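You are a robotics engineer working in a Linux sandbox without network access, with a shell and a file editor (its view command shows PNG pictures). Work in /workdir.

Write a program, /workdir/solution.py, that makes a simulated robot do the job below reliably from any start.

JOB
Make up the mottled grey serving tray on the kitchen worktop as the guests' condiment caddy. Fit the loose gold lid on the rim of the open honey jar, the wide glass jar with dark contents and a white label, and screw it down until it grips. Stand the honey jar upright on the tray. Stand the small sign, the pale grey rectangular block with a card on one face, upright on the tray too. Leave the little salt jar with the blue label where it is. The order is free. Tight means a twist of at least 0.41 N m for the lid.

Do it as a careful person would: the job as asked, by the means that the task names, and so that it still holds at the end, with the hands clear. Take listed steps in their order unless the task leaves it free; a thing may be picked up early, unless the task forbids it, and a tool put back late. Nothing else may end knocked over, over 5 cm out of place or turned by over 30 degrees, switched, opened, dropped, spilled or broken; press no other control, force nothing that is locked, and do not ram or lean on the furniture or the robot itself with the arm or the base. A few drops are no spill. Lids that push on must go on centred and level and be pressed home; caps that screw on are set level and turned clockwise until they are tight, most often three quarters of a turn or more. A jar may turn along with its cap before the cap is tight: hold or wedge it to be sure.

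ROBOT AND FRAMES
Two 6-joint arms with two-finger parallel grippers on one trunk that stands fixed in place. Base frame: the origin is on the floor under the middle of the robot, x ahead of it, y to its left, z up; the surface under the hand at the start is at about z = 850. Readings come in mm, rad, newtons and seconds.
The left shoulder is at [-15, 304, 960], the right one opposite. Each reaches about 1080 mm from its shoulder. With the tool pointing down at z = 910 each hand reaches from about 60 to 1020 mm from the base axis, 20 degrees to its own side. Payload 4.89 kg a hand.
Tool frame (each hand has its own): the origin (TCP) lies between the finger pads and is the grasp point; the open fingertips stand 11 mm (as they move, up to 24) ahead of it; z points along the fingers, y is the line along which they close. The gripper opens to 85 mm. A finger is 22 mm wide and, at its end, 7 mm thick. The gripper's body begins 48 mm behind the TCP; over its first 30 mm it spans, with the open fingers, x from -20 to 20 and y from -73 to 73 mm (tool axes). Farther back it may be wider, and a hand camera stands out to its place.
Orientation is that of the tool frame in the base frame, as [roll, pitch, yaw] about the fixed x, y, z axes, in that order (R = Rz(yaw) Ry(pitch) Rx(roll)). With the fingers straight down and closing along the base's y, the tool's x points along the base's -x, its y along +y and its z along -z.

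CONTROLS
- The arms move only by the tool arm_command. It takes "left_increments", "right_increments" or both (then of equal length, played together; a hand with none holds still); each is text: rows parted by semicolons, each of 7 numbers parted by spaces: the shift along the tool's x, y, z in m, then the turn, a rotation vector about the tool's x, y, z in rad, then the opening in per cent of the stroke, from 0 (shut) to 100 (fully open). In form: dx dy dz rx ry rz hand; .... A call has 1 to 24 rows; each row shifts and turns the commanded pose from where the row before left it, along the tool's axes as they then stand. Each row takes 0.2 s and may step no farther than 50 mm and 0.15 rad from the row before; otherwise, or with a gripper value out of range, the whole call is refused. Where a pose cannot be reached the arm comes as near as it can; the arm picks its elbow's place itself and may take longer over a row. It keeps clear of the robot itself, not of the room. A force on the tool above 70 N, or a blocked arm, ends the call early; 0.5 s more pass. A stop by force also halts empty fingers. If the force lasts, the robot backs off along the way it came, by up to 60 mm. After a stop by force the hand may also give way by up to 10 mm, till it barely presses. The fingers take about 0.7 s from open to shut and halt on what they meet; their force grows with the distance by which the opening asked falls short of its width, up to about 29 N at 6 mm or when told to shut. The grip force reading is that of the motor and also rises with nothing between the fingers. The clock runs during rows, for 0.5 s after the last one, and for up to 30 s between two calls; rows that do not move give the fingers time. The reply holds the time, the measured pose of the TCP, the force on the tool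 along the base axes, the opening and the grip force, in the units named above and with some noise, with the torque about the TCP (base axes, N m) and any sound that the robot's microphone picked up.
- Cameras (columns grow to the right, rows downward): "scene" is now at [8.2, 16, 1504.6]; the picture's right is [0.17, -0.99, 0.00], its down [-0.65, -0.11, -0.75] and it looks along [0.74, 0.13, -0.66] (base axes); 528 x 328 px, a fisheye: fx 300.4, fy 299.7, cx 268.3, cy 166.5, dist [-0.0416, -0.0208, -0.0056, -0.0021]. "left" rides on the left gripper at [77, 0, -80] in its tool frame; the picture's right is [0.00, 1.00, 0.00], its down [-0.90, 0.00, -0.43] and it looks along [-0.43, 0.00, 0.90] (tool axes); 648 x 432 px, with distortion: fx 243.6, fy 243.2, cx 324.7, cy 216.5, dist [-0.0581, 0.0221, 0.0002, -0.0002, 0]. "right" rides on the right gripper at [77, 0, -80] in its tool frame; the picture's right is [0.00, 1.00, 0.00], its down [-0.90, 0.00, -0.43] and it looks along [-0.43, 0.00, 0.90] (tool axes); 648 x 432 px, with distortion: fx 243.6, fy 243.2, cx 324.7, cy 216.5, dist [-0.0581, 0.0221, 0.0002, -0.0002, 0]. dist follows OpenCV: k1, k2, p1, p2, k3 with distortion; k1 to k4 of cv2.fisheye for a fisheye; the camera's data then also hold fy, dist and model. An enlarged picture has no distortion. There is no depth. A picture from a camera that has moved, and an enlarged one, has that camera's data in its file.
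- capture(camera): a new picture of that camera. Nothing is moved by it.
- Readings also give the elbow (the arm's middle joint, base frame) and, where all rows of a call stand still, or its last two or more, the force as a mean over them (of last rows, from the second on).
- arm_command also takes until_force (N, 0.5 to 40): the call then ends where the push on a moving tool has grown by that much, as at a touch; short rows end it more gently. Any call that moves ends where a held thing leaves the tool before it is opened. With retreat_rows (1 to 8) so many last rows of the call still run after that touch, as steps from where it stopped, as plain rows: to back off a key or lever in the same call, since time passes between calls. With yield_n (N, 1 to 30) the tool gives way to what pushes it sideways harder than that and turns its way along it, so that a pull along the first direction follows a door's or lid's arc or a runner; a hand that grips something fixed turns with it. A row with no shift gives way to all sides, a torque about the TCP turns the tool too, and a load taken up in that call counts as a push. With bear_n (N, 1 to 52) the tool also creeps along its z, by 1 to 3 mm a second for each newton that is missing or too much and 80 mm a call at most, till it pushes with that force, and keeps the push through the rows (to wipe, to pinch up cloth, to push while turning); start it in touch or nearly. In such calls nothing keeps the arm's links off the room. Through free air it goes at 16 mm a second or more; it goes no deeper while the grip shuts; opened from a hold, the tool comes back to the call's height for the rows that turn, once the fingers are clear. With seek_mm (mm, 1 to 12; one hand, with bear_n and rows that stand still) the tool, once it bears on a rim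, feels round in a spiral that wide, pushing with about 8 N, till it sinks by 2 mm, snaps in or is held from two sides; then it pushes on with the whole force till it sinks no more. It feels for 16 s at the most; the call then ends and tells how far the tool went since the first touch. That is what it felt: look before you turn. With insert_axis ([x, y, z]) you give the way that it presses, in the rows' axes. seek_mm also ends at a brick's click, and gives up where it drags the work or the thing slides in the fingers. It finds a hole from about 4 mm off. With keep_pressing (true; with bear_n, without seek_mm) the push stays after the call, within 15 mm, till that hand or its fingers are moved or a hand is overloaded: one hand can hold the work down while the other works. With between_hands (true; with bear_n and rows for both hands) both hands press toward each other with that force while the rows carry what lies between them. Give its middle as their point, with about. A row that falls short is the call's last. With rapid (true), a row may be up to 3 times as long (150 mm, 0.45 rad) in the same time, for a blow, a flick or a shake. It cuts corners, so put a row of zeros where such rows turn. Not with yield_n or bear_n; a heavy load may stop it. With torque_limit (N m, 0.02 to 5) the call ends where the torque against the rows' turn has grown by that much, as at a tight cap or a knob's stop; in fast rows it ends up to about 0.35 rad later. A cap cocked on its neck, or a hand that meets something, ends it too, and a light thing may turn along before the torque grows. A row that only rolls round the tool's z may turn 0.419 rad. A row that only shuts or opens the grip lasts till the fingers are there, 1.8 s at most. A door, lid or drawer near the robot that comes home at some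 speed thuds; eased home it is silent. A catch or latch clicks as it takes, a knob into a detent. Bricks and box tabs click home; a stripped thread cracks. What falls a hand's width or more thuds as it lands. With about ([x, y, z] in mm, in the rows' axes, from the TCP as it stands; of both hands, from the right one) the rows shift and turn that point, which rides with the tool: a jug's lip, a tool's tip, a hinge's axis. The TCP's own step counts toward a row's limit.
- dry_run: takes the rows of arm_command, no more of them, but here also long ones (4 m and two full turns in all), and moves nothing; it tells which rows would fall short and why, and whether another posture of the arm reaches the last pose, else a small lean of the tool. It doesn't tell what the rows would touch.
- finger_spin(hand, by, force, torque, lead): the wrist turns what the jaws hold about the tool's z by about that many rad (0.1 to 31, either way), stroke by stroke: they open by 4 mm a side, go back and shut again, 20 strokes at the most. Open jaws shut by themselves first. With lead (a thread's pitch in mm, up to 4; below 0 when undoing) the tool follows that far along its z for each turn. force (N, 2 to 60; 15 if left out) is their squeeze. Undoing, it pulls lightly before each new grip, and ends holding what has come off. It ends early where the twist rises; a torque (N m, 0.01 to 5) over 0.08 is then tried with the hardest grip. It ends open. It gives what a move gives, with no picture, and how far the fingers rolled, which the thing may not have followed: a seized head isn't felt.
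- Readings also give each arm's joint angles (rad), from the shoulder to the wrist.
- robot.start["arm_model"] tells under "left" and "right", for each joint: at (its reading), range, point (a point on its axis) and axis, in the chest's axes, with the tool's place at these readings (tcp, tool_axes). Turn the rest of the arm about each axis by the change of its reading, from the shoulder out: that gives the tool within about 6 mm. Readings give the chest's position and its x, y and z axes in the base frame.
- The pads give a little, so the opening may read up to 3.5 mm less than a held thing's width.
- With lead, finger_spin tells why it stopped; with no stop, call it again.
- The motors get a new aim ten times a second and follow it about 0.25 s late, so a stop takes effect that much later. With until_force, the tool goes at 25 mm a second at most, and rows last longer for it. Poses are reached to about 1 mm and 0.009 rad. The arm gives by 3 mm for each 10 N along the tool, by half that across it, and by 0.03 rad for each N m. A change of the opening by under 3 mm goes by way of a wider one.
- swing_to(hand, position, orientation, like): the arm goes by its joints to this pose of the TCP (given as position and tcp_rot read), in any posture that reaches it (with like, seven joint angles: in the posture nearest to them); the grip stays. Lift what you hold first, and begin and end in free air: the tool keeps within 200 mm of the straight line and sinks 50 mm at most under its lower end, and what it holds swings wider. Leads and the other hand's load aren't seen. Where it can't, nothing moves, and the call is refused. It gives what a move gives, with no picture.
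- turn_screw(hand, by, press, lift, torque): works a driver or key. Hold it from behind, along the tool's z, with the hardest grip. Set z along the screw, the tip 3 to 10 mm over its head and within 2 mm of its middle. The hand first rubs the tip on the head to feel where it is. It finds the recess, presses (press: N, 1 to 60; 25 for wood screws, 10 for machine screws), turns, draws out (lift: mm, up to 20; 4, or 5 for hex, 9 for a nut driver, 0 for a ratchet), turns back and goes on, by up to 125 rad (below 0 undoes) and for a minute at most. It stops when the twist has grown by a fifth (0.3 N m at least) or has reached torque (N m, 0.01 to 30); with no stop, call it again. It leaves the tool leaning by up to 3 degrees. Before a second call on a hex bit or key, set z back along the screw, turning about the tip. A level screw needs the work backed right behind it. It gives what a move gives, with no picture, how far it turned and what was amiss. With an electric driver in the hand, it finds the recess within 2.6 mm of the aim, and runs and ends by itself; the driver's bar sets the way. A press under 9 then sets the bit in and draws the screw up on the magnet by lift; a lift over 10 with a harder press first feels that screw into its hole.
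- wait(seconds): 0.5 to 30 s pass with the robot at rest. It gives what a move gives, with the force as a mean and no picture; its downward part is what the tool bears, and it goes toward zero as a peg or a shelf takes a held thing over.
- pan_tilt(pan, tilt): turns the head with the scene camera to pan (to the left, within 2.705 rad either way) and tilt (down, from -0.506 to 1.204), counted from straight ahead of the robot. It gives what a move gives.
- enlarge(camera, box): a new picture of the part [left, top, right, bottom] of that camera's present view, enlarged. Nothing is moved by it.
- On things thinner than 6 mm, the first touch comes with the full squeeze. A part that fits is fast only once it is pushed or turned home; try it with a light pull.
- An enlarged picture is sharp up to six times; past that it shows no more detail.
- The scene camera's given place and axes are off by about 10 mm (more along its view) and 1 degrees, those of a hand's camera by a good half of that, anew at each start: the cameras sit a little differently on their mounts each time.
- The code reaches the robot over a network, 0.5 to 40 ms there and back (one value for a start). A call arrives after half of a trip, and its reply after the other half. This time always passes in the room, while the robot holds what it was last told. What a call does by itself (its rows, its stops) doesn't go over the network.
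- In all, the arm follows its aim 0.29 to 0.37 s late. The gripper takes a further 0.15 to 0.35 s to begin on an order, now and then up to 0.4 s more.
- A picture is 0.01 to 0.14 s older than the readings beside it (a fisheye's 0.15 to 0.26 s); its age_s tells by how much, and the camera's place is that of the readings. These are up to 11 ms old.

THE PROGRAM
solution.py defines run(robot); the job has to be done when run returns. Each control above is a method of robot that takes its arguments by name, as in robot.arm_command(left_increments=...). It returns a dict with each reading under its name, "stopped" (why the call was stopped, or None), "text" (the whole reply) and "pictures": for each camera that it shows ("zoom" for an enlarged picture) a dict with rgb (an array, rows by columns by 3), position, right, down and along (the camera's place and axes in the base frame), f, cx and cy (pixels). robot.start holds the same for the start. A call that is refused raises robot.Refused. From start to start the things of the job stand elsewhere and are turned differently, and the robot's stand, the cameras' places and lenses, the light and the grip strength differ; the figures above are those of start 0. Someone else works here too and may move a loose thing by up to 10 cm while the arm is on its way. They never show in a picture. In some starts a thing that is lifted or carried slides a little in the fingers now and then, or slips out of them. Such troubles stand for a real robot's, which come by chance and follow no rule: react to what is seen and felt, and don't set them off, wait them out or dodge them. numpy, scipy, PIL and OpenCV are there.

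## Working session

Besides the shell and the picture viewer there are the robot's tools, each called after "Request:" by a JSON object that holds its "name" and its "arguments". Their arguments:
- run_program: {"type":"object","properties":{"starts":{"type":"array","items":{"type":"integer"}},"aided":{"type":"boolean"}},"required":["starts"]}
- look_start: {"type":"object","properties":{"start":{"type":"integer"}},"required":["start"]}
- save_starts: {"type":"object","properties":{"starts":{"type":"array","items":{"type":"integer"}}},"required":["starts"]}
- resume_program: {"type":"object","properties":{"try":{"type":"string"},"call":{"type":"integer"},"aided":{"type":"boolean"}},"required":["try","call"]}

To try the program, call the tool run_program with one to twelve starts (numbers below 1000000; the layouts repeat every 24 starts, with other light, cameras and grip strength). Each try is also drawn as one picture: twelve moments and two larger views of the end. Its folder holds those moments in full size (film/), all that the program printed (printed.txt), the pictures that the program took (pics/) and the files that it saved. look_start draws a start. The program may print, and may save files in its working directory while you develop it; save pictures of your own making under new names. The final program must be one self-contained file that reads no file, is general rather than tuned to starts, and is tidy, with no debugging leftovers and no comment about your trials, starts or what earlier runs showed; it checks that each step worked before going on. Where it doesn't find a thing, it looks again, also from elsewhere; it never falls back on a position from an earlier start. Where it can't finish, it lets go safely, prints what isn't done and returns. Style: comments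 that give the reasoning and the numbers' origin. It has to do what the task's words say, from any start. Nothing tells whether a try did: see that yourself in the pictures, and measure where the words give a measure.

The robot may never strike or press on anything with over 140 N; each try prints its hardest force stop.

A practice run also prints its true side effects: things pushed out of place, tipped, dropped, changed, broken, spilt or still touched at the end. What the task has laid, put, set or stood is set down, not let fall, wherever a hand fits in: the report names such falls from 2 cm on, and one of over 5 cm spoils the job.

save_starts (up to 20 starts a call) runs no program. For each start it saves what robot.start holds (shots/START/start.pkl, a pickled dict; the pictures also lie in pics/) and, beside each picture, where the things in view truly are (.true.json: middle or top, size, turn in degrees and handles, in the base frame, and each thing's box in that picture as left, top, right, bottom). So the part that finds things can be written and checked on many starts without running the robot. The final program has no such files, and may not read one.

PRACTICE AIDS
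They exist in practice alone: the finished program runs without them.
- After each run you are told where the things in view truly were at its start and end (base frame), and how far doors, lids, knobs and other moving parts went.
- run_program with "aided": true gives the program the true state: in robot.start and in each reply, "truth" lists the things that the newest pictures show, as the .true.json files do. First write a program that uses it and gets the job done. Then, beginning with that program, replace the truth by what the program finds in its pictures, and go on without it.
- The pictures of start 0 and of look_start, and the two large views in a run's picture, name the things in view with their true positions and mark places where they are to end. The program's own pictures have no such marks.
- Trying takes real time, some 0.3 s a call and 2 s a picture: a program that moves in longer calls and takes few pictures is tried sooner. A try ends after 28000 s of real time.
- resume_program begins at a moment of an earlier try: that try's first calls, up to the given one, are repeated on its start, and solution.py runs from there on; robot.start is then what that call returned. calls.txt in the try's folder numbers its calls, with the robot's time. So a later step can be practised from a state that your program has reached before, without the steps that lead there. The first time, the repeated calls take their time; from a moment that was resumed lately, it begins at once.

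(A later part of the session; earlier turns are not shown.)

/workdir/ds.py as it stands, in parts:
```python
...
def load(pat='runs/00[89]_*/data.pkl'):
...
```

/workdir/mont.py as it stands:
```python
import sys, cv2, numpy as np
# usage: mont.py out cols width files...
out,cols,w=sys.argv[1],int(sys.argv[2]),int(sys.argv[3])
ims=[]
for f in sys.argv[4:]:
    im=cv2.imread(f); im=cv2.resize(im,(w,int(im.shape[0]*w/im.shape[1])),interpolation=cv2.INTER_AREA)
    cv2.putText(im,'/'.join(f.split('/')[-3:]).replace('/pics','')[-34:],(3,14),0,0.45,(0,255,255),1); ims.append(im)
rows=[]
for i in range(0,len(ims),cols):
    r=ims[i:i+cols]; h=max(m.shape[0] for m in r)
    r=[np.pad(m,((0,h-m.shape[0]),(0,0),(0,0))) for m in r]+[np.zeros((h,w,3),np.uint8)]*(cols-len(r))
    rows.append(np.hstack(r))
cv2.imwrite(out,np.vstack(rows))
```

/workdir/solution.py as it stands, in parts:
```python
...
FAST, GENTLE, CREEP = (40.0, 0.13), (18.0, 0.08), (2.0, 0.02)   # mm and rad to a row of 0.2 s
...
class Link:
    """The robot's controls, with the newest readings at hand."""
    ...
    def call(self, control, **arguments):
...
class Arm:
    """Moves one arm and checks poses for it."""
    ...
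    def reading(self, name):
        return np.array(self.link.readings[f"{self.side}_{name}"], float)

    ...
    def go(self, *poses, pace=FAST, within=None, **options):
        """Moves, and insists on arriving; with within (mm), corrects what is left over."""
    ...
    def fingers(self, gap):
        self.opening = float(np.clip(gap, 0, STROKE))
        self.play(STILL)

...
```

```bash
cd /workdir && grep -v "torque_limit': 0.2\|twist" runs/011_start21/printed.txt | cut -c1-220 | head -120; grep "torque_limit': 0.2\|twist" runs/011_start21/printed.txt | cut -c1-150 | head -30
```

```text
[   0.0] survey 
[   8.5]  dis#1 s: tray w0.87 (-19.0,-9.2,0d ±109)
[  11.5]  fol#2 s: tray 0.90 (-9.3,-4.0,-0d ±96)
[  11.5]  dis#2 s: lid w0.84 (-3.9,-4.6 ±57) | salt w0.50 (? ±69) | sign w0.78 (-6.5,-6.3,2d ±72) | jar w0.54 (-3.1,-4.7 ±65)
[  22.3]  fol#3 l: lid 0.98 (-2.6,-0.9 ±18) | salt 0.54/w0.54 (-1.5,1.8 ±21) | jar 0.78 (-2.0,0.8 ±18)
[  22.3]   pinpoint jar -2.3,-0.2 ±15.9 cam [-0.3  0.4  0.4 -0.  -0.  -0.1]
[  31.0]  fol#4 l: lid 0.96 (0.5,0.2 ±9) | sign 0.92 (-1.2,-1.2,1d ±11) | jar 0.81 (0.9,1.4 ±4)
[  31.0]   pinpoint jar 0.5,0.6 ±0.5 cam [ 1.7  1.9  0.5 -0.   0.2 -0. ]
[  35.2]  fol#5 l: tray 0.75 (-2.8,2.4,0d ±11) | lid 0.93 (0.3,-0.2 ±7) | salt 0.71 (2.0,1.1 ±9) | sign 0.81 (-0.5,-0.9,1d ±8)
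[  35.2] stand_on_tray sign 
[  47.0]  fol#6 l: tray 0.90 (-2.4,2.7,0d ±10) | lid 0.95 (0.4,-0.1 ±7) | salt 0.58 (2.0,1.1 ±9) | sign 0.90 (-0.5,-0.3,0d ±6) | jar 0.64 (0.5,0.6 ±0)
[  47.0] take sign left tilt 40 ahead 0 heading -14 [597.5 475.7 947.1]
[  55.0]    arm l {'until_force': 5.0} at [597.7 474.6 947.7] F [-0.1 -0.1 -0.2] M [-0.02, 0.02, -0.04] gap 85.1 
Setback: the left fingers shut to 46 mm, not 40.
[  58.5] make_safe 
[  67.9] stand_on_tray sign 
[  79.4]  fol#7 l: tray 0.94 (-1.9,1.9,0d ±9) | lid 0.83 (1.0,0.3 ±6) | sign 0.59/w0.59 (0.0,-0.5,0d ±5) | jar 0.11/w0.20 (0.5,0.6 ±0)
[  79.4] take sign left tilt -28 ahead 0 heading 166 [598.  475.5 938. ]
[  87.8]    arm l {'until_force': 5.0} at [597.8 474.  936.4] F [0.8 0.5 0.3] M [-0.02, -0.01, -0.03] gap 85.3 
Setback: the left fingers shut to 45 mm, not 40.
[  91.6] make_safe 
[  98.4] stand_on_tray sign 
[ 110.2]  fol#8 l: tray 0.94 (-1.7,1.7,0d ±9) | lid 0.83 (1.2,0.5 ±6) | sign 0.57/w0.57 (0.0,-0.5,0d ±5) | jar 0.12/w0.21 (0.5,0.6 ±0)
Setback: the sign is not where it was expected.
[ 110.2] make_safe 
[ 115.1] survey 
[ 117.1]  fol#9 s: tray 0.90 (-1.7,1.6,0d ±8) | lid 0.84 (1.1,0.5 ±6) | salt 0.52/w0.52 (2.2,1.9 ±8) | jar 0.53 (0.5,0.6 ±0)
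[ 117.1]  dis#9 s: sign w0.78 (-1.0,-0.7,2d ±21)
[ 123.2]  fol#10 l: lid 0.95 (1.1,0.7 ±6) | salt 0.53/w0.53 (2.0,1.7 ±8) | sign 0.95 (-0.1,0.4,1d ±10) | jar 0.63 (0.5,0.6 ±0)
[ 123.2] stand_on_tray sign 
[ 134.9]  fol#11 l: tray 0.94 (-1.5,1.3,0d ±8) | lid 0.85 (1.3,0.8 ±6) | salt 0.58 (1.9,1.7 ±7) | sign 0.59/w0.59 (0.8,0.3,1d ±8) | jar 0.11/w0.20 (0.5,0.6 ±0)
[ 134.9] take sign left tilt -28 ahead 0 heading 167 [598.8 476.3 938. ]
[ 143.4]    arm l {'until_force': 5.0} at [599.9 477.3 938. ] F [0.1 1.2 0.2] M [0.0, 0.01, 0.01] gap 84.9 
Setback: the left fingers shut to 46 mm, not 40.
[ 146.6] make_safe 
[ 153.3] stand_on_tray sign 
[ 164.8]  fol#12 l: tray 0.94 (-1.4,1.2,0d ±8) | lid 0.86 (1.4,0.8 ±6) | salt 0.58 (1.9,1.6 ±7) | sign 0.56/w0.56 (0.8,0.4,1d ±8) | jar 0.11/w0.21 (0.5,0.6 ±0)
Setback: the sign is not where it was expected.
[ 164.8] make_safe 
[ 169.7] survey 
[ 171.7]  fol#13 s: tray 0.91 (-1.5,1.1,0d ±8) | lid 0.84 (1.3,0.9 ±5) | salt 0.53/w0.53 (1.8,1.8 ±7) | jar 0.53 (0.5,0.6 ±0)
[ 171.7]  dis#13 s: sign w0.78 (-0.8,-0.1,2d ±21)
[ 177.9]  fol#14 l: lid 0.95 (1.4,0.8 ±5) | salt 0.53/w0.53 (1.9,1.6 ±7) | sign 0.92 (-0.4,0.3,1d ±9) | jar 0.65 (0.5,0.6 ±0)
[ 177.9] stand_on_tray sign 
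[ 190.4]  fol#15 l: tray 0.94 (-1.3,1.0,0d ±7) | lid 0.85 (1.5,0.8 ±5) | salt 0.55 (1.9,1.6 ±7) | sign 0.59/w0.60 (0.4,0.1,1d ±8) | jar 0.13/w0.20 (0.5,0.6 ±0)
[ 190.4] take sign left tilt -28 ahead 0 heading 167 [598.4 476.1 938. ]
[ 198.8]    arm l {'until_force': 5.0} at [598.5 476.4 936.9] F [-0.3 -0.6 -0.8] M [-0.03, 0.02, -0.01] gap 85.5 
Setback: the left fingers shut to 46 mm, not 40.
[ 202.2] make_safe 
[ 208.9] fit_lid 
[ 208.9] pick_lid 
[ 213.6]  fol#16 l: lid 0.95 (1.5,0.6 ±4) | salt 0.63 (1.6,1.4 ±6)
[ 213.6]   pinpoint lid 1.3,0.5 ±0.8 cam [ 1.7  2.7 -0.4  0.1  0.1  0.1]
[ 216.7]  fol#17 l: lid 0.92 (1.3,0.5 ±1) | salt 0.69 (1.5,1.1 ±5) | jar 0.61 (0.5,0.6 ±0)
[ 216.7] take lid left tilt 0 ahead 0 heading 150 [591.3 230.5 872. ]
[ 224.0]    arm l {'until_force': 5.0} at [590.  230.7 871.6] F [ 0.1 -0.5 -0.1] M [0.02, 0.01, -0.01] gap 85.2 
[ 227.6]   took: gap 58.9 grip force 42.6 ahead 0.2 height 21.6
[ 242.3]  fol#18 l: sign 0.93 (-0.1,-0.1,-0d ±6) | jar 0.79 (0.5,0.6 ±0)
[ 242.3]   pinpoint jar 0.3,0.5 ±0.4 cam [ 1.3  2.4 -0.5  0.   0.2  0.2]
[ 242.3] seat_lid [604.5 360.5 959.6]
[ 251.3]    arm l {'until_force': 3.0} at [604.8 360.4 967.3] F [-0.3 -0.1  1. ] M [0.01, -0.01, 0.01] gap 58.9 ose now lies on the row's line, as far along as the tool got
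[ 252.8]    arm l {'bear_n': 9.0} at [604.9 360.3 967.1] F [-0.4  0.  10.4] M [-0.14, 0.24, -0.03] gap 58.9 
[ 256.5]    arm l {'bear_n': 9.0, 'seek_mm': 4} at [603.1 361.2 960.2] F [ 0.  -0.2  1.5] M [-0.12, 0.08, -0.03] gap 58.9 d from two sides; the commanded pose is now the measured one
[ 256.5] 
[ 256.5]   seat_lid -> True {'lid': ([604.0, 361.0, 946.0], -168.0, 1), 'jar': ([604.0, 361.0, 898.0], -127.0, 1), 'sign': ([598.0, 476.0, 907.0], -13.0, 0)}
[ 261.2]    arm l {'bear_n': 9.0, 'torque_limit': 0.3} at [602.9 360.6 957. ] F [-1.3  0.3  5.5] M [0.17, 0.16, 0.12] gap 58.1 
[ 265.2]   fit_lid -> None {'lid': ([604.0, 361.0, 943.0], -107.0, 0), 'jar': ([604.0, 361.0, 898.0], -178.0, 0), 'sign': ([598.0, 476.0, 907.0], -13.0, 0)}
[ 265.2] tighten 
[ 269.1]  fol#19 l: tray 0.16 (-1.0,0.8,0d ±7) | salt 0.62 (1.3,1.1 ±5) | jar 0.85 (-1.1,-0.0 ±4)
[ 269.1]   pinpoint jar 0.8,0.6 ±0.7 cam [ 1.3  2.4 -0.4  0.   0.2  0.2]
[ 272.3]  fol#20 l: tray 0.27 (-1.1,0.9,0d ±7) | salt 0.55/w0.55 (1.2,1.1 ±5) | sign 0.97 (-0.2,-0.1,-0d ±5) | jar 0.75 (0.8,0.6 ±1)
[ 284.9]    arm l {'until_force': 5.0} at [605. 363. 956.] F [0.2 0.3 0.2] M [-0.03, 0.02, 0.02] gap 85.3 
[ 293.3]    swi r  at [ 609.7 -241.2 1095. ] F [ 0.7 -0.2 -0.6] M [-0.01, 0.02, 0.02] gap 85.3 
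[ 299.3]  fol#21 r: tray 0.72 (-0.8,0.9,0d ±7) | jar 0.42 (0.8,0.6 ±1)
[ 305.6]    arm r {'until_force': 5.0} at [606.8 360.6 887.4] F [-0.6  0.  -0.4] M [-0.01, 0.02, 0.0] gap 85.3 
[ 509.4]   wring -> 0.030000000000000006 {'lid': ([609.0, 363.0, 943.0], -134.0, 0), 'jar': ([609.0, 363.0, 898.0], 166.0, 0), 'sign': ([598.0, 476.0, 907.0], -13.0, 0)}
[ 524.2]    swi r  at [ 459.8 -420.6 1095. ] F [ 1.6 -0.1  0.4] M [0.02, -0.01, 0.02] gap 85.2 
Setback: the lid took only 0.03 N m.
[ 526.3] make_safe 
[ 532.5] tighten 
[ 537.5]  fol#22 l: tray 0.16 (-0.8,0.9,0d ±7) | salt 0.61 (1.2,1.0 ±5) | jar 0.85 (-4.2,-1.4 ±1)
[ 537.5]   pinpoint jar 0.6,-0.1 ±0.7 cam [ 1.3  2.4 -0.4  0.   0.2  0.1]
[ 540.6]  fol#23 l: tray 0.27 (-0.8,0.9,0d ±7) | salt 0.56 (1.2,1.0 ±4) | sign 0.97 (-0.2,-0.0,-0d ±4) | jar 0.76 (0.6,-0.1 ±1)
[ 553.3]    arm l {'until_force': 5.0} at [608.4 364.  955.1] F [-0.5  0.1  0.6] M [-0.01, -0.01, -0.03] gap 85.3 
[ 561.7]    swi r  at [ 610.  -241.6 1095.3] F [-0.3 -0.1  0.3] M [0.03, -0.01, -0.01] gap 85.2 
[ 567.6]  fol#24 r: tray 0.84 (-0.6,0.8,-0d ±7) | jar 0.37 (-0.4,-0.1 ±1)
[ 574.9]    arm r {'until_force': 5.0} at [609.2 362.1 889.2] F [ 0.7  0.3 -0.4] M [0.0, -0.02, -0.01] gap 85.2 
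[ 778.3]   wring -> 0.035 {'lid': ([614.0, 365.0, 943.0], -155.0, 0), 'jar': ([614.0, 365.0, 898.0], 148.0, 0), 'sign': ([598.0, 476.0, 907.0], -13.0, 0)}
[ 793.0]    swi r  at [ 460.  -420.1 1095.3] F [-0.2  0.3  0.1] M [0.01, -0.01, -0.01] gap 85.0 
Setback: the lid took only 0.04 N m.
[ 795.1] make_safe 
[ 801.1] tighten 
[ 806.0]  fol#25 l: tray 0.16 (-0.6,0.8,-0d ±7) | salt 0.57 (1.2,1.0 ±4) | jar 0.85 (-4.4,-2.1 ±1)
[ 806.0]   pinpoint jar 0.8,0.3 ±0.7 cam [ 1.3  2.3 -0.4  0.   0.1  0.1]
[ 809.2]  fol#26 l: tray 0.25 (-0.6,0.8,-0d ±7) | salt 0.58 (1.2,1.0 ±4) | sign 0.97 (-0.2,-0.0,-0d ±4) | jar 0.80 (0.8,0.3 ±1)
[ 819.6]    arm l {'until_force': 5.0} at [615.2 364.7 955.3] F [ 0.4 -0.3  0.8] M [-0.01, -0.03, 0.02] gap 85.5 
[ 826.9]    swi r  at [ 610.  -241.5 1095.1] F [-1.2 -0.5 -0.5] M [-0.01, -0.04, -0.02] gap 85.0 
[ 832.9]  fol#27 r: tray 0.82 (-0.6,0.8,-0d ±7) | jar 0.40 (-1.2,-0.7 ±1)
[ 839.1]    arm r {'until_force': 5.0} at [615.4 364.6 889.6] F [ 0.4 -0.6  0.7] M [0.02, 0.01, -0.01] gap 85.0 
[1042.0]   wring -> 0.06250000000000001 {'lid': ([620.0, 367.0, 943.0], -170.0, 0), 'jar': ([620.0, 367.0, 898.0], 134.0, 0), 'sign': ([598.0, 476.0, 907.0], -13.0, 0)}
[1056.7]    swi r  at [ 460.1 -419.9 1095.2] F [ 0.3  0.4 -0.8] M [0.01, 0.01, 0.0] gap 84.8 
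Setback: the lid took only 0.06 N m.
[1058.8] make_safe 
[1064.9] tighten 
[1069.8]  fol#28 l: tray 0.16 (-0.6,0.8,-0d ±7) | salt 0.55/w0.55 (1.2,0.9 ±4) | jar 0.87 (-5.1,-1.7 ±1)
[1069.8]   pinpoint jar 1.4,0.6 ±0.7 cam [ 1.3  2.3 -0.5  0.   0.1  0.1]
[1073.0]  fol#29 l: tray 0.22 (-0.6,0.8,-0d ±7) | salt 0.66 (1.2,0.9 ±4) | sign 0.96 (-0.1,-0.0,-0d ±4) | jar 0.80 (1.4,0.6 ±1)
[1083.4]    arm l {'until_force': 5.0} at [620.5 367.7 955.7] F [ 0.3 -0.3  0.8] M [0.0, 0.01, -0.01] gap 85.3 
[1092.0]    swi r  at [ 610.1 -241.7 1095.4] F [0.1 0.1 0. ] M [-0.03, 0.01, 0.04] gap 84.6 
[1098.0]  fol#30 r: tray 0.92 (-0.3,0.5,-0d ±7) | jar 0.49 (1.4,0.6 ±1)
[1104.3]    arm r {'until_force': 5.0} at [620.2 367.4 901.9] F [ 0.8 -0.2 -0.7] M [0.0, -0.02, -0.04] gap 84.8 
[1307.0]   wring -> 0.12 {'lid': ([626.0, 369.0, 943.0], 171.0, 0), 'jar': ([626.0, 369.0, 898.0], 117.0, 0), 'sign': ([598.0, 476.0, 907.0], -13.0, 0)}
[1321.9]    swi r  at [ 459.7 -420.4 1095.1] F [-0.3 -0.2 -1. ] M [-0.01, -0.01, 0.0] gap 84.7 
Setback: the lid took only 0.12 N m.
[1324.0] make_safe 
[1330.0] tighten 
[1335.3]  fol#31 l: salt 0.58 (1.1,0.9 ±4) | jar 0.87 (-4.6,-1.4 ±1)
[1335.3]   pinpoint jar 1.6,0.7 ±0.7 cam [ 1.4  2.3 -0.4 -0.   0.1  0.1]
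[1338.6]  fol#32 l: tray 0.18 (-0.3,0.6,-0d ±7) | salt 0.67 (1.1,0.9 ±4) | sign 0.97 (0.0,-0.0,-0d ±3) | jar 0.78 (1.6,0.7 ±1)
[1349.1]    arm l {'until_force': 5.0} at [627.3 370.5 954.8] F [-0.2  0.7 -0.4] M [0.0, -0.01, -0.01] gap 85.1 
[ 276.8]    twist -0.003 heading 108.5 F [-0.6 -0.3  0.3] rel 71.0
[ 313.0]    twist -0.013 heading 108.4 F [1.2 0.3 0.1] rel 71.0
[ 314.0]    arm l {'torque_limit': 0.2} at [604.2 361.2 955.3] F [ 0.4 -0.3  0.3] M [0.06, 0.05, -0.2] gap 59.2 the amount asked; the commanded pose i
[ 318.0]    twist -0.173 heading 107.3 F [ 0.  -0.4 -0.3] rel 70.0
[ 319.1]    arm l {'torque_limit': 0.2} at [604.3 361.  955.2] F [-0.7 -0.5  0.5] M [0.02, -0.02, -0.34] gap 59.2 the amount asked; the commanded pose
[ 323.1]    twist -0.185 heading 106.0 F [ 1.3 -0.4  0.7] rel 70.0
[ 324.2]    arm l {'torque_limit': 0.2} at [604.2 360.9 955.2] F [-0.8 -0.4 -0.5] M [-0.03, 0.03, -0.13] gap 59.2 the amount asked; the commanded pose
[ 328.2]    twist -0.228 heading 104.6 F [-0.6 -0.3  0.4] rel 68.0
[ 329.2]    arm l {'torque_limit': 0.2} at [604.5 361.1 955.2] F [-0.9 -0.8  1.1] M [0.01, -0.04, -0.34] gap 59.2 the amount asked; the commanded pose
[ 333.3]    twist -0.150 heading 103.6 F [0.1 0.6 0.3] rel 67.0
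[ 334.3]    arm l {'torque_limit': 0.2} at [604.7 361.1 955.2] F [ 0.1 -0.8 -0.1] M [-0.02, 0.0, -0.12] gap 59.2 the amount asked; the commanded pose 
[ 338.3]    twist -0.060 heading 102.6 F [ 0.1 -0.6 -0.3] rel 67.0
[ 339.3]    arm l {'torque_limit': 0.2} at [604.7 361.2 955.2] F [-0.5  0.3  0.3] M [0.04, 0.02, -0.11] gap 59.2 the amount asked; the commanded pose 
[ 343.3]    twist -0.128 heading 101.6 F [ 0.8 -1.   1.1] rel 66.0
[ 344.4]    arm l {'torque_limit': 0.2} at [604.9 361.3 955.2] F [-0.6  0.  -0.2] M [0.03, -0.03, -0.05] gap 59.2 the amount asked; the commanded pose
[ 348.4]    twist -0.143 heading 100.5 F [-0.4  0.7  0.3] rel 65.0
[ 349.4]    arm l {'torque_limit': 0.2} at [605.  361.4 955.2] F [-0.3 -0.1 -0.7] M [0.03, 0.01, -0.06] gap 59.2 the amount asked; the commanded pose 
[ 353.4]    twist -0.155 heading 99.6 F [ 0.1 -0.9  0. ] rel 65.0
[ 354.5]    arm l {'torque_limit': 0.2} at [605.2 361.5 955.2] F [-0.3  0.2  0.9] M [0.01, 0.0, -0.06] gap 59.2 the amount asked; the commanded pose i
[ 358.5]    twist -0.072 heading 98.5 F [-0.1  0.1 -0.4] rel 64.0
[ 359.5]    arm l {'torque_limit': 0.2} at [605.2 361.5 955.1] F [-0.3  0.4  0.7] M [0.05, -0.02, -0.04] gap 59.2 the amount asked; the commanded pose
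[ 363.5]    twist -0.005 heading 97.8 F [-0.2 -0.2 -0.8] rel 64.0
[ 364.5]    arm l {'torque_limit': 0.2} at [605.4 361.5 955.1] F [-0.3  0.2 -0.4] M [0.01, 0.01, -0.02] gap 59.2 the amount asked; the commanded pose 
[ 368.5]    twist -0.037 heading 97.2 F [-0.3 -0.5 -0.3] rel 64.0
[ 369.5]    arm l {'torque_limit': 0.2} at [605.6 361.4 955. ] F [ 0.2 -0.4  0.2] M [-0.02, 0.01, -0.05] gap 59.2 the amount asked; the commanded pose
[ 373.5]    twist -0.040 heading 96.7 F [-0.4  0.7  0.2] rel 63.0
[ 374.5]    arm l {'torque_limit': 0.2} at [605.7 361.4 955. ] F [-0.3 -0.3  1.7] M [0.0, 0.01, 0.0] gap 59.2 the amount asked; the commanded pose is 
[ 378.5]    twist -0.028 heading 95.9 F [0.3 0.8 0.1] rel 64.0
[ 379.5]    arm l {'torque_limit': 0.2} at [605.8 361.5 955. ] F [-0.7 -0.1 -0.6] M [0.01, 0.0, -0.02] gap 59.2 the amount asked; the commanded pose i
[ 383.5]    twist 0.007 heading 95.4 F [-0.7 -0.6  0.2] rel 63.0
```

```bash
cd /workdir && grep -il "crack\|sound\|heard" runs/011*/printed.txt; python3 -c "
import json,glob
for f in sorted(glob.glob('shots/4/pics/*scene*.true.json')):
    for t in json.load(open(f)): print(t)
" | cut -c1-400; ls runs/011_start4 runs/011_start4/pics | head -80; sed -n 1,12p runs/011_start4/calls.txt | cut -c1-200
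```

```text
time_s
things
runs/011_start4:
calls.txt
film
film.png
pics
printed.txt
solution.py
v001.pkl
v002.pkl
v003.pkl
v004.pkl
v005.pkl
v006.pkl
v007.pkl
v008.pkl
v009.pkl
v010.pkl
v011.pkl
v012.pkl
v013.pkl
v014.pkl
v015.pkl
v016.pkl
v017.pkl
v018.pkl
v019.pkl
v020.pkl

runs/011_start4/pics:
000_left.json
000_left.png
000_right.json
000_right.png
000_scene.json
000_scene.png
006_scene.json
006_scene.png
009_zoom.json
009_zoom.png
013_right.json
013_right.png
016_right.json
016_right.png
021_right.json
021_right.png
025_right.json
025_right.png
028_right.json
028_right.png
032_right.json
032_right.png
037_right.json
037_right.png
052_right.json
052_right.png
067_right.json
067_right.png
081_right.json
081_right.png
095_right.json
095_right.png
107_right.json
107_right.png
119_right.json
119_right.png
122_right.json
122_right.png
134_right.json
134_right.png
149_right.json
149_right.png
152_right.json
152_right.png
167_left.json
167_left.png
1 3.9 s arm_command
2 6.8 s arm_command
3 8.1 s pan_tilt
4 9.1 s wait
5 9.1 s capture
6 10.9 s pan_tilt
7 11.9 s wait
8 11.9 s enlarge
9 21.1 s arm_command
10 22.1 s wait
11 22.1 s capture
12 23.6 s arm_command
```

```bash
cd /workdir && cat src/d_vision.py
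```

```text
# ---------------------------------------------------------------------------- seeing

NEAREST, FARTHEST = 400.0, 1250.0   # from the robot's axis: the worktop's edge, and beyond all reach
ENOUGH_SEEN = 0.6               # a match counts in full once this share of a thing is in sight


class Model:
    """What a kind of thing looks like: samples of its edges and of its coloured faces.

    An edge sample is a point, its direction and the normals of the two faces that meet
    there. A round model is always turned with its x axis toward the camera.
    """

    def __init__(self):
        self.edges = np.empty((0, 4, 3))
        self.patches = {}

    def edge(self, *parts):
        self.edges = np.concatenate([self.edges, np.stack(np.broadcast_arrays(*parts), 1)])
        return self

    def ring(self, radius, height, upper=UP):
        out = level(np.linspace(0, 2 * np.pi, 28, endpoint=False))
        return self.edge(radius * out + height * UP, np.cross(UP, out), out, out if upper is None else upper)

    def flanks(self, radius, low, high):
        points = grid([0], [-radius, radius], np.linspace(low, high, 8))
        return self.edge(points, UP, level(np.zeros(1)), -level(np.zeros(1)))

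    def patch(self, colour, points, normals=UP):
        both = np.stack(np.broadcast_arrays(points, normals), 1)
        self.patches[colour] = np.concatenate([self.patches.get(colour, both[:0]), both])
        return self

    def disc(self, colour, radius, height):
        polar = grid(np.linspace(0, 2 * np.pi, 8, endpoint=False), [0.45 * radius, 0.85 * radius])
        return self.patch(colour, level(polar[:, 0]) * polar[:, 1:] + height * UP)

    def band(self, colour, radius, low, high):
        spots = grid(np.linspace(-0.9, 0.9, 7), np.linspace(low, high, 4))
        return self.patch(colour, radius * level(spots[:, 0]) + spots[:, 1:] * UP, level(spots[:, 0]))

    def block(self, top_colour, side_colour, size):
        half = np.array(size) / 2
        for k in range(3):
            along, first, second = np.roll(np.eye(3), -k, axis=0)
            run = np.outer(np.linspace(-0.85, 0.85, int(size[k] / 12) + 1), along)
            for a, b in grid([-1, 1], [-1, 1]):
                self.edge((run + a * first + b * second) * half + half[2] * UP, along, a * first, b * second)
            spots = grid([-0.75, -0.25, 0.25, 0.75], [-0.75, -0.25, 0.25, 0.75]) @ [first, second]
            for way in (-1, 1) if k < 2 else ():
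                self.patch(side_colour, (spots + way * along) * half + half[2] * UP, way * along)
        return self.patch(top_colour, grid(np.linspace(-0.7, 0.7, 7), [-0.2, 0.2], [2]) * half)

    def dish(self, colour, size, corner):
        """A rectangle with round corners."""
        inner = np.array([size[0] / 2 - corner, size[1] / 2 - corner, 0])
        for quarter in np.arange(4) * np.pi / 2:
            out = level(quarter + np.linspace(0, np.pi / 2, 5))
            arc = np.sign(out[2]) * inner + corner * out + size[2] * UP
            self.edge(arc, np.cross(UP, out), UP, -UP)
            ahead = np.cross(UP, out[-1])
            side = np.outer(np.linspace(0.08, 0.92, 12) * 2 * np.abs(ahead @ inner), ahead)
            self.edge(arc[-1] + side, ahead, UP, -UP)
        spots = grid(np.linspace(-0.44, 0.44, 7), np.linspace(-0.46, 0.46, 11), [0.6]) * size
        return self.patch(colour, spots[np.linalg.norm(np.maximum(np.abs(spots) - inner, 0), axis=1) < corner])


def jar_body():
    """The label, and the honey beside it, run from 7 to 60 mm; the shoulder begins at 68 mm."""
    return Model().ring(35, 60, None).ring(34, 7, None).flanks(35, 6, 66).band("honey or label", 35, 14, 54)


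# Radii and heights are measured in enlarged pictures of the things.
MODELS = {
    "tray": Model().dish("mauve", SIZE["tray"], CORNER["tray"]),
    "sign": Model().block("plain pale", "pale", SIZE["sign"]),
    "jar": jar_body().ring(25, 96).ring(24, 82).disc("honey or dark", 16, 70),
    "shut jar": jar_body().ring(28.5, 99).ring(29.7, 86, None).disc("gold or glare", 28, 100),
    "lid": Model().ring(28.5, 13).ring(29.7, 0, None).disc("gold or glare", 28, 14),
    "salt": Model().ring(18.5, 85).ring(18.5, 68, None).ring(20, 4, None).flanks(18.5, 68, 85).flanks(21, 6, 58)
                   .disc("gold or glare", 17, 85).band("gold", 18.5, 72, 81).band("blue or salt", 22, 20, 52),
}


def colour_maps(rgb):
    """How much each pixel looks like each surface, from 0 to 1.

    Ratios between the channels are used, as brightness varies from start to start. The
    worktop, walls and floor are grey, so the picture's median hue is its colour cast.
    """
    soft = cv2.GaussianBlur(rgb.astype(np.float32), (0, 0), 0.8)
    lit = soft[::4, ::4][(soft[::4, ::4].min(-1) > 20) & (soft[::4, ::4].max(-1) < 245)]
    cast = np.median(lit / lit.mean(-1, keepdims=True), 0) if len(lit) else np.ones(3)
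    red, green, blue = np.moveaxis(soft / np.clip(cast, 0.93, 1.07).astype(np.float32), -1, 0)
    most, least = np.maximum(np.maximum(red, green), blue), np.minimum(np.minimum(red, green), blue)
    dull = 1 - ramp((most - least) / (most + 10), 0.22, 0.34)
    mauve = ramp(((red + blue) / 2 - green) / (green + 10), 0.0, 0.045) * dull * ramp(most, 40, 65)
    honey = ramp((red - np.maximum(green, blue)) / (red + 8), 0.06, 0.25) * (1 - ramp(green, 70, 110))
    white = ramp(least, 70, 120) * dull
    gold = ramp((np.minimum(red, green) - blue) / (most + 15), 0.08, 0.25) * ramp(green / (red + 1), 0.5, 0.62)
    bluish = (blue - red) / (blue + 20)
    pale = ramp(most, 55, 85) * dull * (1 - ramp(bluish, 0.06, 0.14))
    # Brightness changes by under 0.5 % a pixel on the sign, and by 1 to 5 % on the tray.
    shade = cv2.GaussianBlur(np.log(soft.mean(-1) + 14), (0, 0), 0.6)
    rough = cv2.medianBlur(np.hypot(cv2.Sobel(shade, -1, 1, 0), cv2.Sobel(shade, -1, 0, 1)) / 8, 5)
    return {
        "mauve": mauve,
        "pale": pale,
        "plain pale": pale * (1 - 0.8 * ramp(rough, 0.007, 0.02)),
        "gold": gold,
        "gold or glare": np.maximum(gold * ramp(most, 40, 70), 0.7 * ramp(soft.min(-1), 200, 230)),
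        "blue or salt": np.maximum(ramp(bluish, 0.25, 0.5), 0.6 * dull * ramp(most, 35, 60)),
        "honey or dark": np.maximum(honey, 0.7 * (1 - ramp(most, 50, 90))),
        "honey or label": np.maximum(honey, 0.8 * white),
    }


def edge_field(rgb):
    """Edge strength (0 to 1) times the cosine and sine of twice the edge normal's angle.

    The logarithm makes an edge between two dark things count as much as a bright one;
    0.04 a pixel is well above the slope of the worktop's mottling and the cameras' grain.
    """
    shade = cv2.GaussianBlur(np.log(rgb.astype(np.float32) + 14), (0, 0), 0.8)
    gx, gy = cv2.Sobel(shade, -1, 1, 0) / 8, cv2.Sobel(shade, -1, 0, 1) / 8
    cos, sin, energy = (cv2.GaussianBlur(part.mean(-1), (0, 0), 0.8)
                        for part in (gx * gx - gy * gy, 2 * gx * gy, gx * gx + gy * gy))
    weight = 1 / (energy + 0.04 ** 2)
    return np.dstack([cos * weight, sin * weight])


def read(image, pixels):
    """The image's values at pixels, interpolated."""
    flat = pixels.reshape(-1, pixels.shape[-2], 2).astype(np.float32)
    values = [cv2.remap(image, flat[k:k + 30000], None, cv2.INTER_LINEAR) for k in range(0, len(flat), 30000)]
    return np.concatenate(values).reshape(pixels.shape[:-1] + image.shape[2:])


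def mounting(picture):
    """The camera's place and its axes (right, down, along, as rows), as the picture's data give them."""
    return np.array(picture["position"], float), np.array([picture[name] for name in ("right", "down", "along")], float)


class View:
    """A picture, with the means to find things in it."""

    def __init__(self, camera, picture):
        self.camera, self.picture = camera, picture
        self.rgb = picture["rgb"]
        self.eye, self.axes = mounting(picture)
        self.colours = colour_maps(self.rgb)
        self.edges = edge_field(self.rgb)
        self.open = np.ones(self.rgb.shape[:2], np.float32)     # 0 where the robot is in the way

    def project(self, points):
        """Pixels of points; those behind the camera or far outside its field land off the picture."""
        own = (points - self.eye) @ self.axes.T
        flat = own[..., :2] / np.maximum(own[..., 2:], 1e-3)
        radius = np.maximum(np.linalg.norm(flat, axis=-1, keepdims=True), 1e-9)
        lens, model = self.picture.get("dist"), self.picture.get("model")
        if model == "fisheye":
            angle = np.minimum(np.arctan(radius), 1.25)
            flat = flat * angle / radius * np.polyval([*lens[3::-1], 1], angle ** 2)
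        elif model == "radial":
            flat = flat * np.polyval([lens[1], lens[0], 1], np.minimum(radius, 2.5) ** 2)
        focal = self.picture["f"], self.picture.get("fy", self.picture["f"])
        return np.clip(flat * focal + (self.picture["cx"], self.picture["cy"]), -3000, 3000)

    def blank(self, balls):
        """Marks the parts of the picture that these balls cover."""
        for place, radius in zip(balls.places, balls.radii):
            sight = place - self.eye
            if sight @ self.axes[2] > radius:
                across = np.linalg.svd(sight[None])[2][1:]
                outline = place + (radius + 4) * level(np.linspace(0, 2 * np.pi, 16))[:, :2] @ across
                cv2.fillConvexPoly(self.open, self.project(outline).round().astype(np.int32), 0)

    def clear_of(self, things):
        """1 in the parts of the picture that neither the robot nor these things take up."""
        clear = self.open.copy()
        for thing in things:
            cv2.fillConvexPoly(clear, cv2.convexHull(self.project(thing.outline).round().astype(np.int32)), 0)
        return clear

    def in_sight(self, thing, clear):
        """The share of a thing that the picture would show."""
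        middle = thing.outline.mean(0)
        return read(clear, self.project(middle + 0.85 * (thing.outline - middle))[None]).mean()

    def placed(self, name, poses):
        """The rotations of a model at poses (x, y, z, yaw), and the camera in its own axes."""
        toward = self.eye - poses[:, :3]
        yaw = poses[:, 3] if name in ("tray", "sign") else bearing(toward)
        turns = Rotation.from_rotvec(np.outer(yaw, UP)).as_matrix()
        return np.swapaxes(turns, 1, 2), toward[:, None] @ turns

    def colour_score(self, name, poses, clear):
        """How well a model's visible faces have their colours; one wrong face spoils the match."""
        turns, eye = self.placed(name, poses)
        logs = seen = whole = 0
        for colour, patch in MODELS[name].patches.items():
            sight = eye - patch[:, 0]
            facing = np.maximum((sight * patch[:, 1]).sum(-1) / np.linalg.norm(sight, axis=-1), 0)
            pixels = self.project(poses[:, None, :3] + patch[:, 0] @ turns)
            weight = facing * read(clear, pixels)
            share = (weight * read(self.colours[colour], pixels)).sum(-1) / (weight.sum(-1) + 1e-6)
            logs, seen = logs + weight.mean(-1) * np.log(share + 0.02), seen + weight.mean(-1)
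            whole = whole + facing.mean(-1)
        return np.exp(logs / (seen + 1e-6)) * np.minimum(seen / (ENOUGH_SEEN * whole + 1e-6), 1)

    def edge_score(self, name, poses, edges, clear):
        """The share of a model's visible outline that has a matching edge, at each pose."""
        turns, eye = self.placed(name, poses)
        point, along, first, second = np.moveaxis(MODELS[name].edges, 1, 0)
        faces = sum((((eye - point) * normal).sum(-1) > 0).astype(int) for normal in (first, second))
        pixels = self.project(poses[:, None, :3] + point @ turns)
        du, dv = np.moveaxis(self.project(poses[:, None, :3] + (point + along) @ turns) - pixels, -1, 0)
        length = np.hypot(du, dv) + 1e-9
        cos, sin = np.moveaxis(read(edges, pixels), -1, 0)
        match = -(cos * (du * du - dv * dv) + sin * 2 * du * dv) / length ** 2
        # Between two faces of the sign there is hardly an edge; its outline is what counts.
        shown = length * ((faces == 1) + (0.2 if name == "sign" else 1.0) * (faces == 2))
        weight = shown * read(clear, pixels)
        return (weight * np.maximum(match, 0)).sum(-1) / (np.maximum(weight.sum(-1), ENOUGH_SEEN * shown.sum(-1)) + 1e-6)

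    def find(self, name, guess, clear, reach, turn=np.pi / 2):
        """The best match within reach (mm) and turn (rad) of a guess, and its score from 0 to 1.

        The search goes from coarse to fine, with the edges blurred to match each grid.
        """
        half = max(SIZE[guess.kind][:2]) / 2
        step, turn = min(half / 3.5, reach / 2), 0.0 if guess.kind in ROUND else turn
        shifts, turns = (np.arange(-np.ceil(count), np.ceil(count) + 1) for count in (reach / step, turn * half / step))
        poses = [*guess.foot, guess.yaw] + grid(shifts, shifts, [0], turns / half) * step
        middles = self.project(poses[:, None, :3] + UP * SIZE[guess.kind][2] / 2)
        distance = np.hypot(poses[:, 0], poses[:, 1])
        poses = poses[(read(np.ones_like(clear), middles)[:, 0] > 0) & (distance > NEAREST) & (distance < FARTHEST)]
        while len(poses):
            colour = self.colour_score(name, poses, clear)
            poses, colour = poses[colour > 0.2], colour[colour > 0.2]
            if not len(poses):
                break
            pixel = np.linalg.norm(poses[:, :3] - self.eye, axis=1).mean() / self.picture["f"]
            last = step < 0.7 * pixel
            edges = self.edges if last else cv2.GaussianBlur(self.edges, (0, 0), 0.5 * step / pixel)
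            score = self.edge_score(name, poses, edges, clear) * colour
            best = poses[np.argsort(-score)[:30]]
            if last:
                return Thing(guess.kind, *best[0]), float(score.max())
            step /= 2
            near = grid([-1, 0, 1], [-1, 0, 1], [0], [-1 / half, 0, 1 / half] if turn else [0]) * step
            poses = np.unique((best[:, None] + near).reshape(-1, 4).round(4), axis=0)
        return guess, 0.0

    def centre(self, guess, height):
        """The middle of a round thing that is seen from straight above, to a fraction of a mm.

        All its rings are then concentric, so they add up best about the true middle.
        """
        shade = cv2.GaussianBlur(np.log(self.rgb.astype(np.float32) + 14), (0, 0), 0.6)
        rings = level(np.linspace(0, 2 * np.pi, 60, endpoint=False))[:, None] * np.arange(16, 33, 0.5)[:, None]
        best = np.array([guess.x, guess.y, height])
        for step, count in ((0.8, 9), (0.12, 6)):
            middles = best + grid(np.arange(-count, count + 1), np.arange(-count, count + 1), [0]) * step
            slopes = np.tanh(np.diff(read(shade, self.project(middles[:, None, None] + rings)), axis=2) / 0.1)
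            best = middles[(slopes.mean(1) ** 2).sum((1, 2)).argmax()]
        return replace(guess, x=best[0], y=best[1])
```

```bash
cd /workdir && python3 -c "
import json,glob
for s in (4,21,7):
  for f in sorted(glob.glob(f'shots/{s}/pics/*scene*.true.json')):
    for t in json.load(open(f))['things']: print(s,{k:v for k,v in t.items() if k!='box'})
" | cut -c1-300; python3 mont.py /tmp/m.png 2 700 runs/011_start4/pics/037_right.png runs/011_start4/pics/013_right.png runs/011_start4/pics/152_right.png $(ls runs/011_start21/pics/*left.png | sed -n 5,7p)
```

```text
4 {'name': 'breakfast honey jar', 'centre': [803.0, -129.0, 898.0], 'size': [70.0, 70.0, 96.0], 'yaw': -20.0, 'tilt': 0, 'foot_top_z': [850.0, 946.0]}
4 {'name': 'serving tray', 'centre': [1042.0, -329.0, 858.0], 'size': [260.0, 420.0, 16.0], 'yaw': 143.0, 'tilt': 0, 'foot_top_z': [850.0, 866.0]}
4 {'name': 'wifi sign', 'centre': [949.0, -39.0, 907.0], 'size': [120.0, 40.0, 115.0], 'yaw': -130.0, 'tilt': 0, 'foot_top_z': [850.0, 965.0]}
4 {'name': 'lid', 'centre': [686.0, -290.0, 857.0], 'size': [60.0, 59.0, 14.0], 'yaw': -45.0, 'tilt': 0, 'foot_top_z': [850.0, 864.0]}
4 {'name': 'salt jar', 'centre': [717.0, -391.0, 892.0], 'size': [44.0, 44.0, 85.0], 'yaw': -45.0, 'tilt': 0, 'foot_top_z': [850.0, 935.0]}
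21 {'name': 'breakfast honey jar', 'centre': [604.0, 360.0, 898.0], 'size': [70.0, 70.0, 96.0], 'yaw': -127.0, 'tilt': 0, 'foot_top_z': [850.0, 946.0]}
21 {'name': 'serving tray', 'centre': [874.0, 493.0, 858.0], 'size': [260.0, 420.0, 16.0], 'yaw': 7.0, 'tilt': 0, 'foot_top_z': [850.0, 866.0]}
21 {'name': 'wifi sign', 'centre': [598.0, 476.0, 907.0], 'size': [120.0, 40.0, 115.0], 'yaw': -14.0, 'tilt': 0, 'foot_top_z': [850.0, 965.0]}
21 {'name': 'lid', 'centre': [590.0, 230.0, 857.0], 'size': [60.0, 59.0, 14.0], 'yaw': 0.0, 'tilt': 0, 'foot_top_z': [850.0, 864.0]}
7 {'name': 'breakfast honey jar', 'centre': [710.0, -184.0, 898.0], 'size': [70.0, 70.0, 96.0], 'yaw': 106.0, 'tilt': 0, 'foot_top_z': [850.0, 946.0]}
7 {'name': 'serving tray', 'centre': [1073.0, -145.0, 858.0], 'size': [260.0, 420.0, 16.0], 'yaw': 132.0, 'tilt': 0, 'foot_top_z': [850.0, 866.0]}
7 {'name': 'wifi sign', 'centre': [867.0, 81.0, 907.0], 'size': [120.0, 40.0, 115.0], 'yaw': 151.0, 'tilt': 0, 'foot_top_z': [850.0, 965.0]}
7 {'name': 'lid', 'centre': [615.0, -290.0, 857.0], 'size': [60.0, 59.0, 14.0], 'yaw': -45.0, 'tilt': 0, 'foot_top_z': [850.0, 864.0]}
7 {'name': 'salt jar', 'centre': [786.0, -303.0, 892.0], 'size': [44.0, 44.0, 85.0], 'yaw': -45.0, 'tilt': 0, 'foot_top_z': [850.0, 935.0]}
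```

View /tmp/m.png

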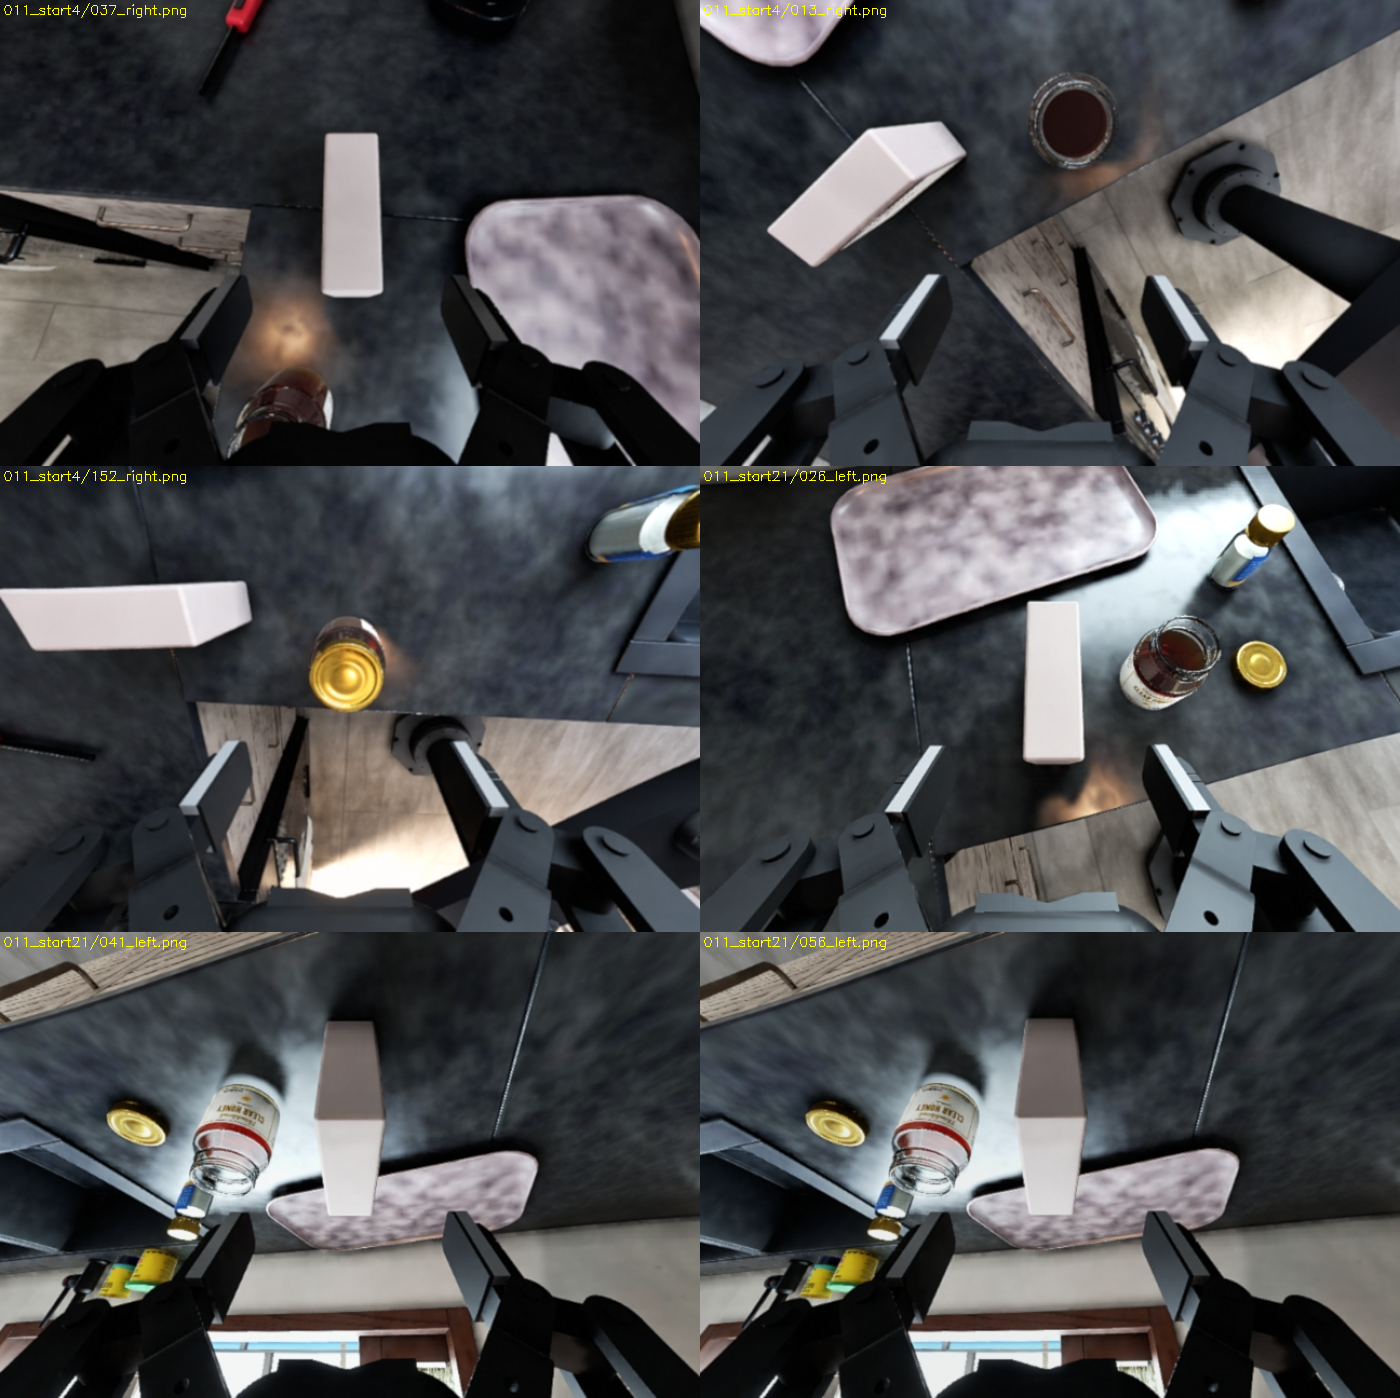

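```bash
cd /workdir && grep -n "capture" runs/011_start21/calls.txt | head -8 && cat src/[a-c]_*.py > solution.py && cat >> solution.py <<'EOF'

import pickle
def run(robot):
    link=Link(robot)
    arm=Arm(link,'left')
    foot=np.array([598,476,850.]); yaw=np.radians(-14)
    n=0
    for tilt,hs in ((0,(110,100,92,85,78)),(20,(110,100,92,86)),(40,(115,110,105,100))):
        p=np.array([*foot[:2],1040,yaw,np.radians(tilt)])
        arm.go(p,pace=GENTLE)
        for h in hs:
            p[2]=850+h
            arm.go(p,pace=GENTLE,within=1)
            arm.fingers(0)
            r=link.call('wait',seconds=0.5)
            print(tilt,h,arm.gap,arm.reading('grip_force'),arm.reading('force'),arm.reading('moment'))
            if h in(100,78): link.call('capture',camera='left')
            arm.fingers(85)
        p[2]=1040; arm.go(p,pace=GENTLE)
EOF
```

```text
5:5 8.5 s capture
11:11 22.3 s capture
15:15 31.0 s capture
18:18 35.2 s capture
21:21 47.0 s capture
32:32 79.4 s capture
43:43 110.2 s capture
52:52 123.2 s capture
```

Request:
{"name": "run_program", "arguments": {"starts": [21], "aided": true}}

```text
start 21: the program ran to its end; ended at 106 s after 68 calls; force stops 0; side effects: none; picture: runs/012_start21/film.png
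truly, at the start (base frame, mm): breakfast honey jar middle [604.0, 360.0, 898.0], turned -127.0 degrees; serving tray middle [874.0, 493.0, 858.0], turned 7.0 degrees; wifi sign middle [598.0, 476.0, 907.0], turned -14.0 degrees; lid middle [590.0, 230.0, 857.0], turned 0.0 degrees
truly, at the end (base frame, mm): breakfast honey jar middle [604.0, 360.0, 898.0], turned -127.0 degrees; serving tray middle [874.0, 493.0, 858.0], turned 7.0 degrees; wifi sign middle [598.0, 476.0, 907.0], turned -14.0 degrees; lid middle [590.0, 230.0, 857.0], turned 0.0 degrees; salt jar middle [720.0, 211.0, 892.0], turned 0.0 degrees
0 110 39.9 42.1 [-0.6 -0.3 -0.3] [-0.02  0.    0.03]
0 100 39.8 42.6 [ 0.9 -0.6  0.9] [0.01 0.01 0.02]
0 92 40.0 42.2 [ 0.3  0.2 -0.9] [0.   0.   0.02]
0 85 41.2 41.5 [ 0.  -0.2  0. ] [-0.02 -0.02  0.02]
0 78 46.4 40.1 [-0.6  0.2  0.2] [0.03 0.03 0.01]
20 110 39.8 42.0 [-1.   0.2  0.6] [-0.01 -0.04 -0.05]
20 100 40.0 42.0 [-0.1  0.1 -0.5] [-0.01 -0.01  0.01]
20 92 40.4 43.1 [ 0.2  0.  -0.6] [-0.04  0.    0.01]
20 86 44.7 40.5 [-0.2  0.9 -0.3] [ 0.    0.02 -0.02]
40 115 40.2 42.9 [-0.6  0.3 -0.4] [-0.01  0.   -0.01]
40 110 39.8 41.9 [ 0.4 -0.3  0. ] [ 0.04  0.01 -0.04]
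40 105 39.8 42.3 [0.5 1.  1.1] [-0.01  0.04  0.06]
40 100 41.8 42.0 [-0.9 -0.1  1.6] [-0.05  0.05  0.01]
```

```bash
cd /workdir && grep -v "torque_limit': 0.2\|twist" runs/011_start21/printed.txt | cut -c1-240 | tail -22
```

```text
[1635.2]    arm r {'until_force': 5.0} at [630.8 371.9 900.7] F [-0.5  0.2  0.2] M [0.0, 0.03, -0.01] gap 84.9 
[1837.8]   wring -> 0.10749999999999998 {'lid': ([636.0, 368.0, 943.0], 131.0, 0), 'jar': ([636.0, 368.0, 898.0], 77.0, 0), 'sign': ([598.0, 476.0, 907.0], -13.0, 0)}
[1852.8]    swi r  at [ 460.1 -420.1 1095.2] F [ 0.2  0.8 -0.1] M [0.01, 0.04, 0.03] gap 85.2 
Setback: the lid took only 0.11 N m.
[1854.9] make_safe 
[1861.1] stand_on_tray jar 
[1871.4]  fol#37 l: tray 0.99 (-0.2,0.4,-0d ±6) | salt 0.68 (0.9,1.0 ±4) | sign 0.82 (-0.0,0.0,0d ±3) | jar 0.65 (-4.3,1.0 ±1)
[1871.4] take jar left tilt -15 ahead 0 heading -135 [631.7 369.  914.6]
[1879.1]    arm l {'until_force': 5.0} at [630.6 367.6 915.5] F [ 0.2 -0.1  0. ] M [-0.02, -0.01, -0.05] gap 85.1 
[1882.3]   took: gap 69.7 grip force 43.3 ahead -0.3 height 63.1
[1883.8]    TRUTH moved lid [634.0, 370.0, 943.0] -> [633.0, 371.0, 979.0] yaw 131.0 131.0
[1887.1]    TRUTH moved lid [633.0, 371.0, 979.0] -> [842.0, 381.0, 975.0] yaw 131.0 136.0
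[1888.1]  fol#38 l: tray 0.60/w0.60 (-0.4,0.7,-0d ±6)
[1890.8]  fol#39 s: tray 0.30 (-0.5,0.7,-0d ±6) | salt 0.52/w0.52 (0.9,1.1 ±4) | sign 0.22 (-0.1,-0.0,0d ±3)
[1890.8] set_down [842.  378.9 921.6]
[1895.6]    TRUTH moved lid [842.0, 381.0, 976.0] -> [844.0, 381.0, 947.0] yaw 136.0 136.0
[1895.6]    arm l {'until_force': 5.0} at [843.  379.4 918.7] F [ 0.9 -1.1 -2.1] M [0.02, -0.03, 0.0] gap 69.3 ose now lies on the row's line, as far along as the tool got
[1898.9]   set_down -> None {'lid': ([844.0, 381.0, 947.0], 136.0, 0), 'jar': ([844.0, 381.0, 902.0], 82.0, 0), 'sign': ([598.0, 476.0, 907.0], -13.0, 0)}
[1899.9]  fol#40 l: tray 0.93 (-0.6,0.9,-0d ±5) | jar 0.60 (-1.9,-1.8 ±8)
[1899.9] make_safe 
Not done: the sign is not on the tray; the lid is not tight.
[1905.2] END cpu 106s views 40
```

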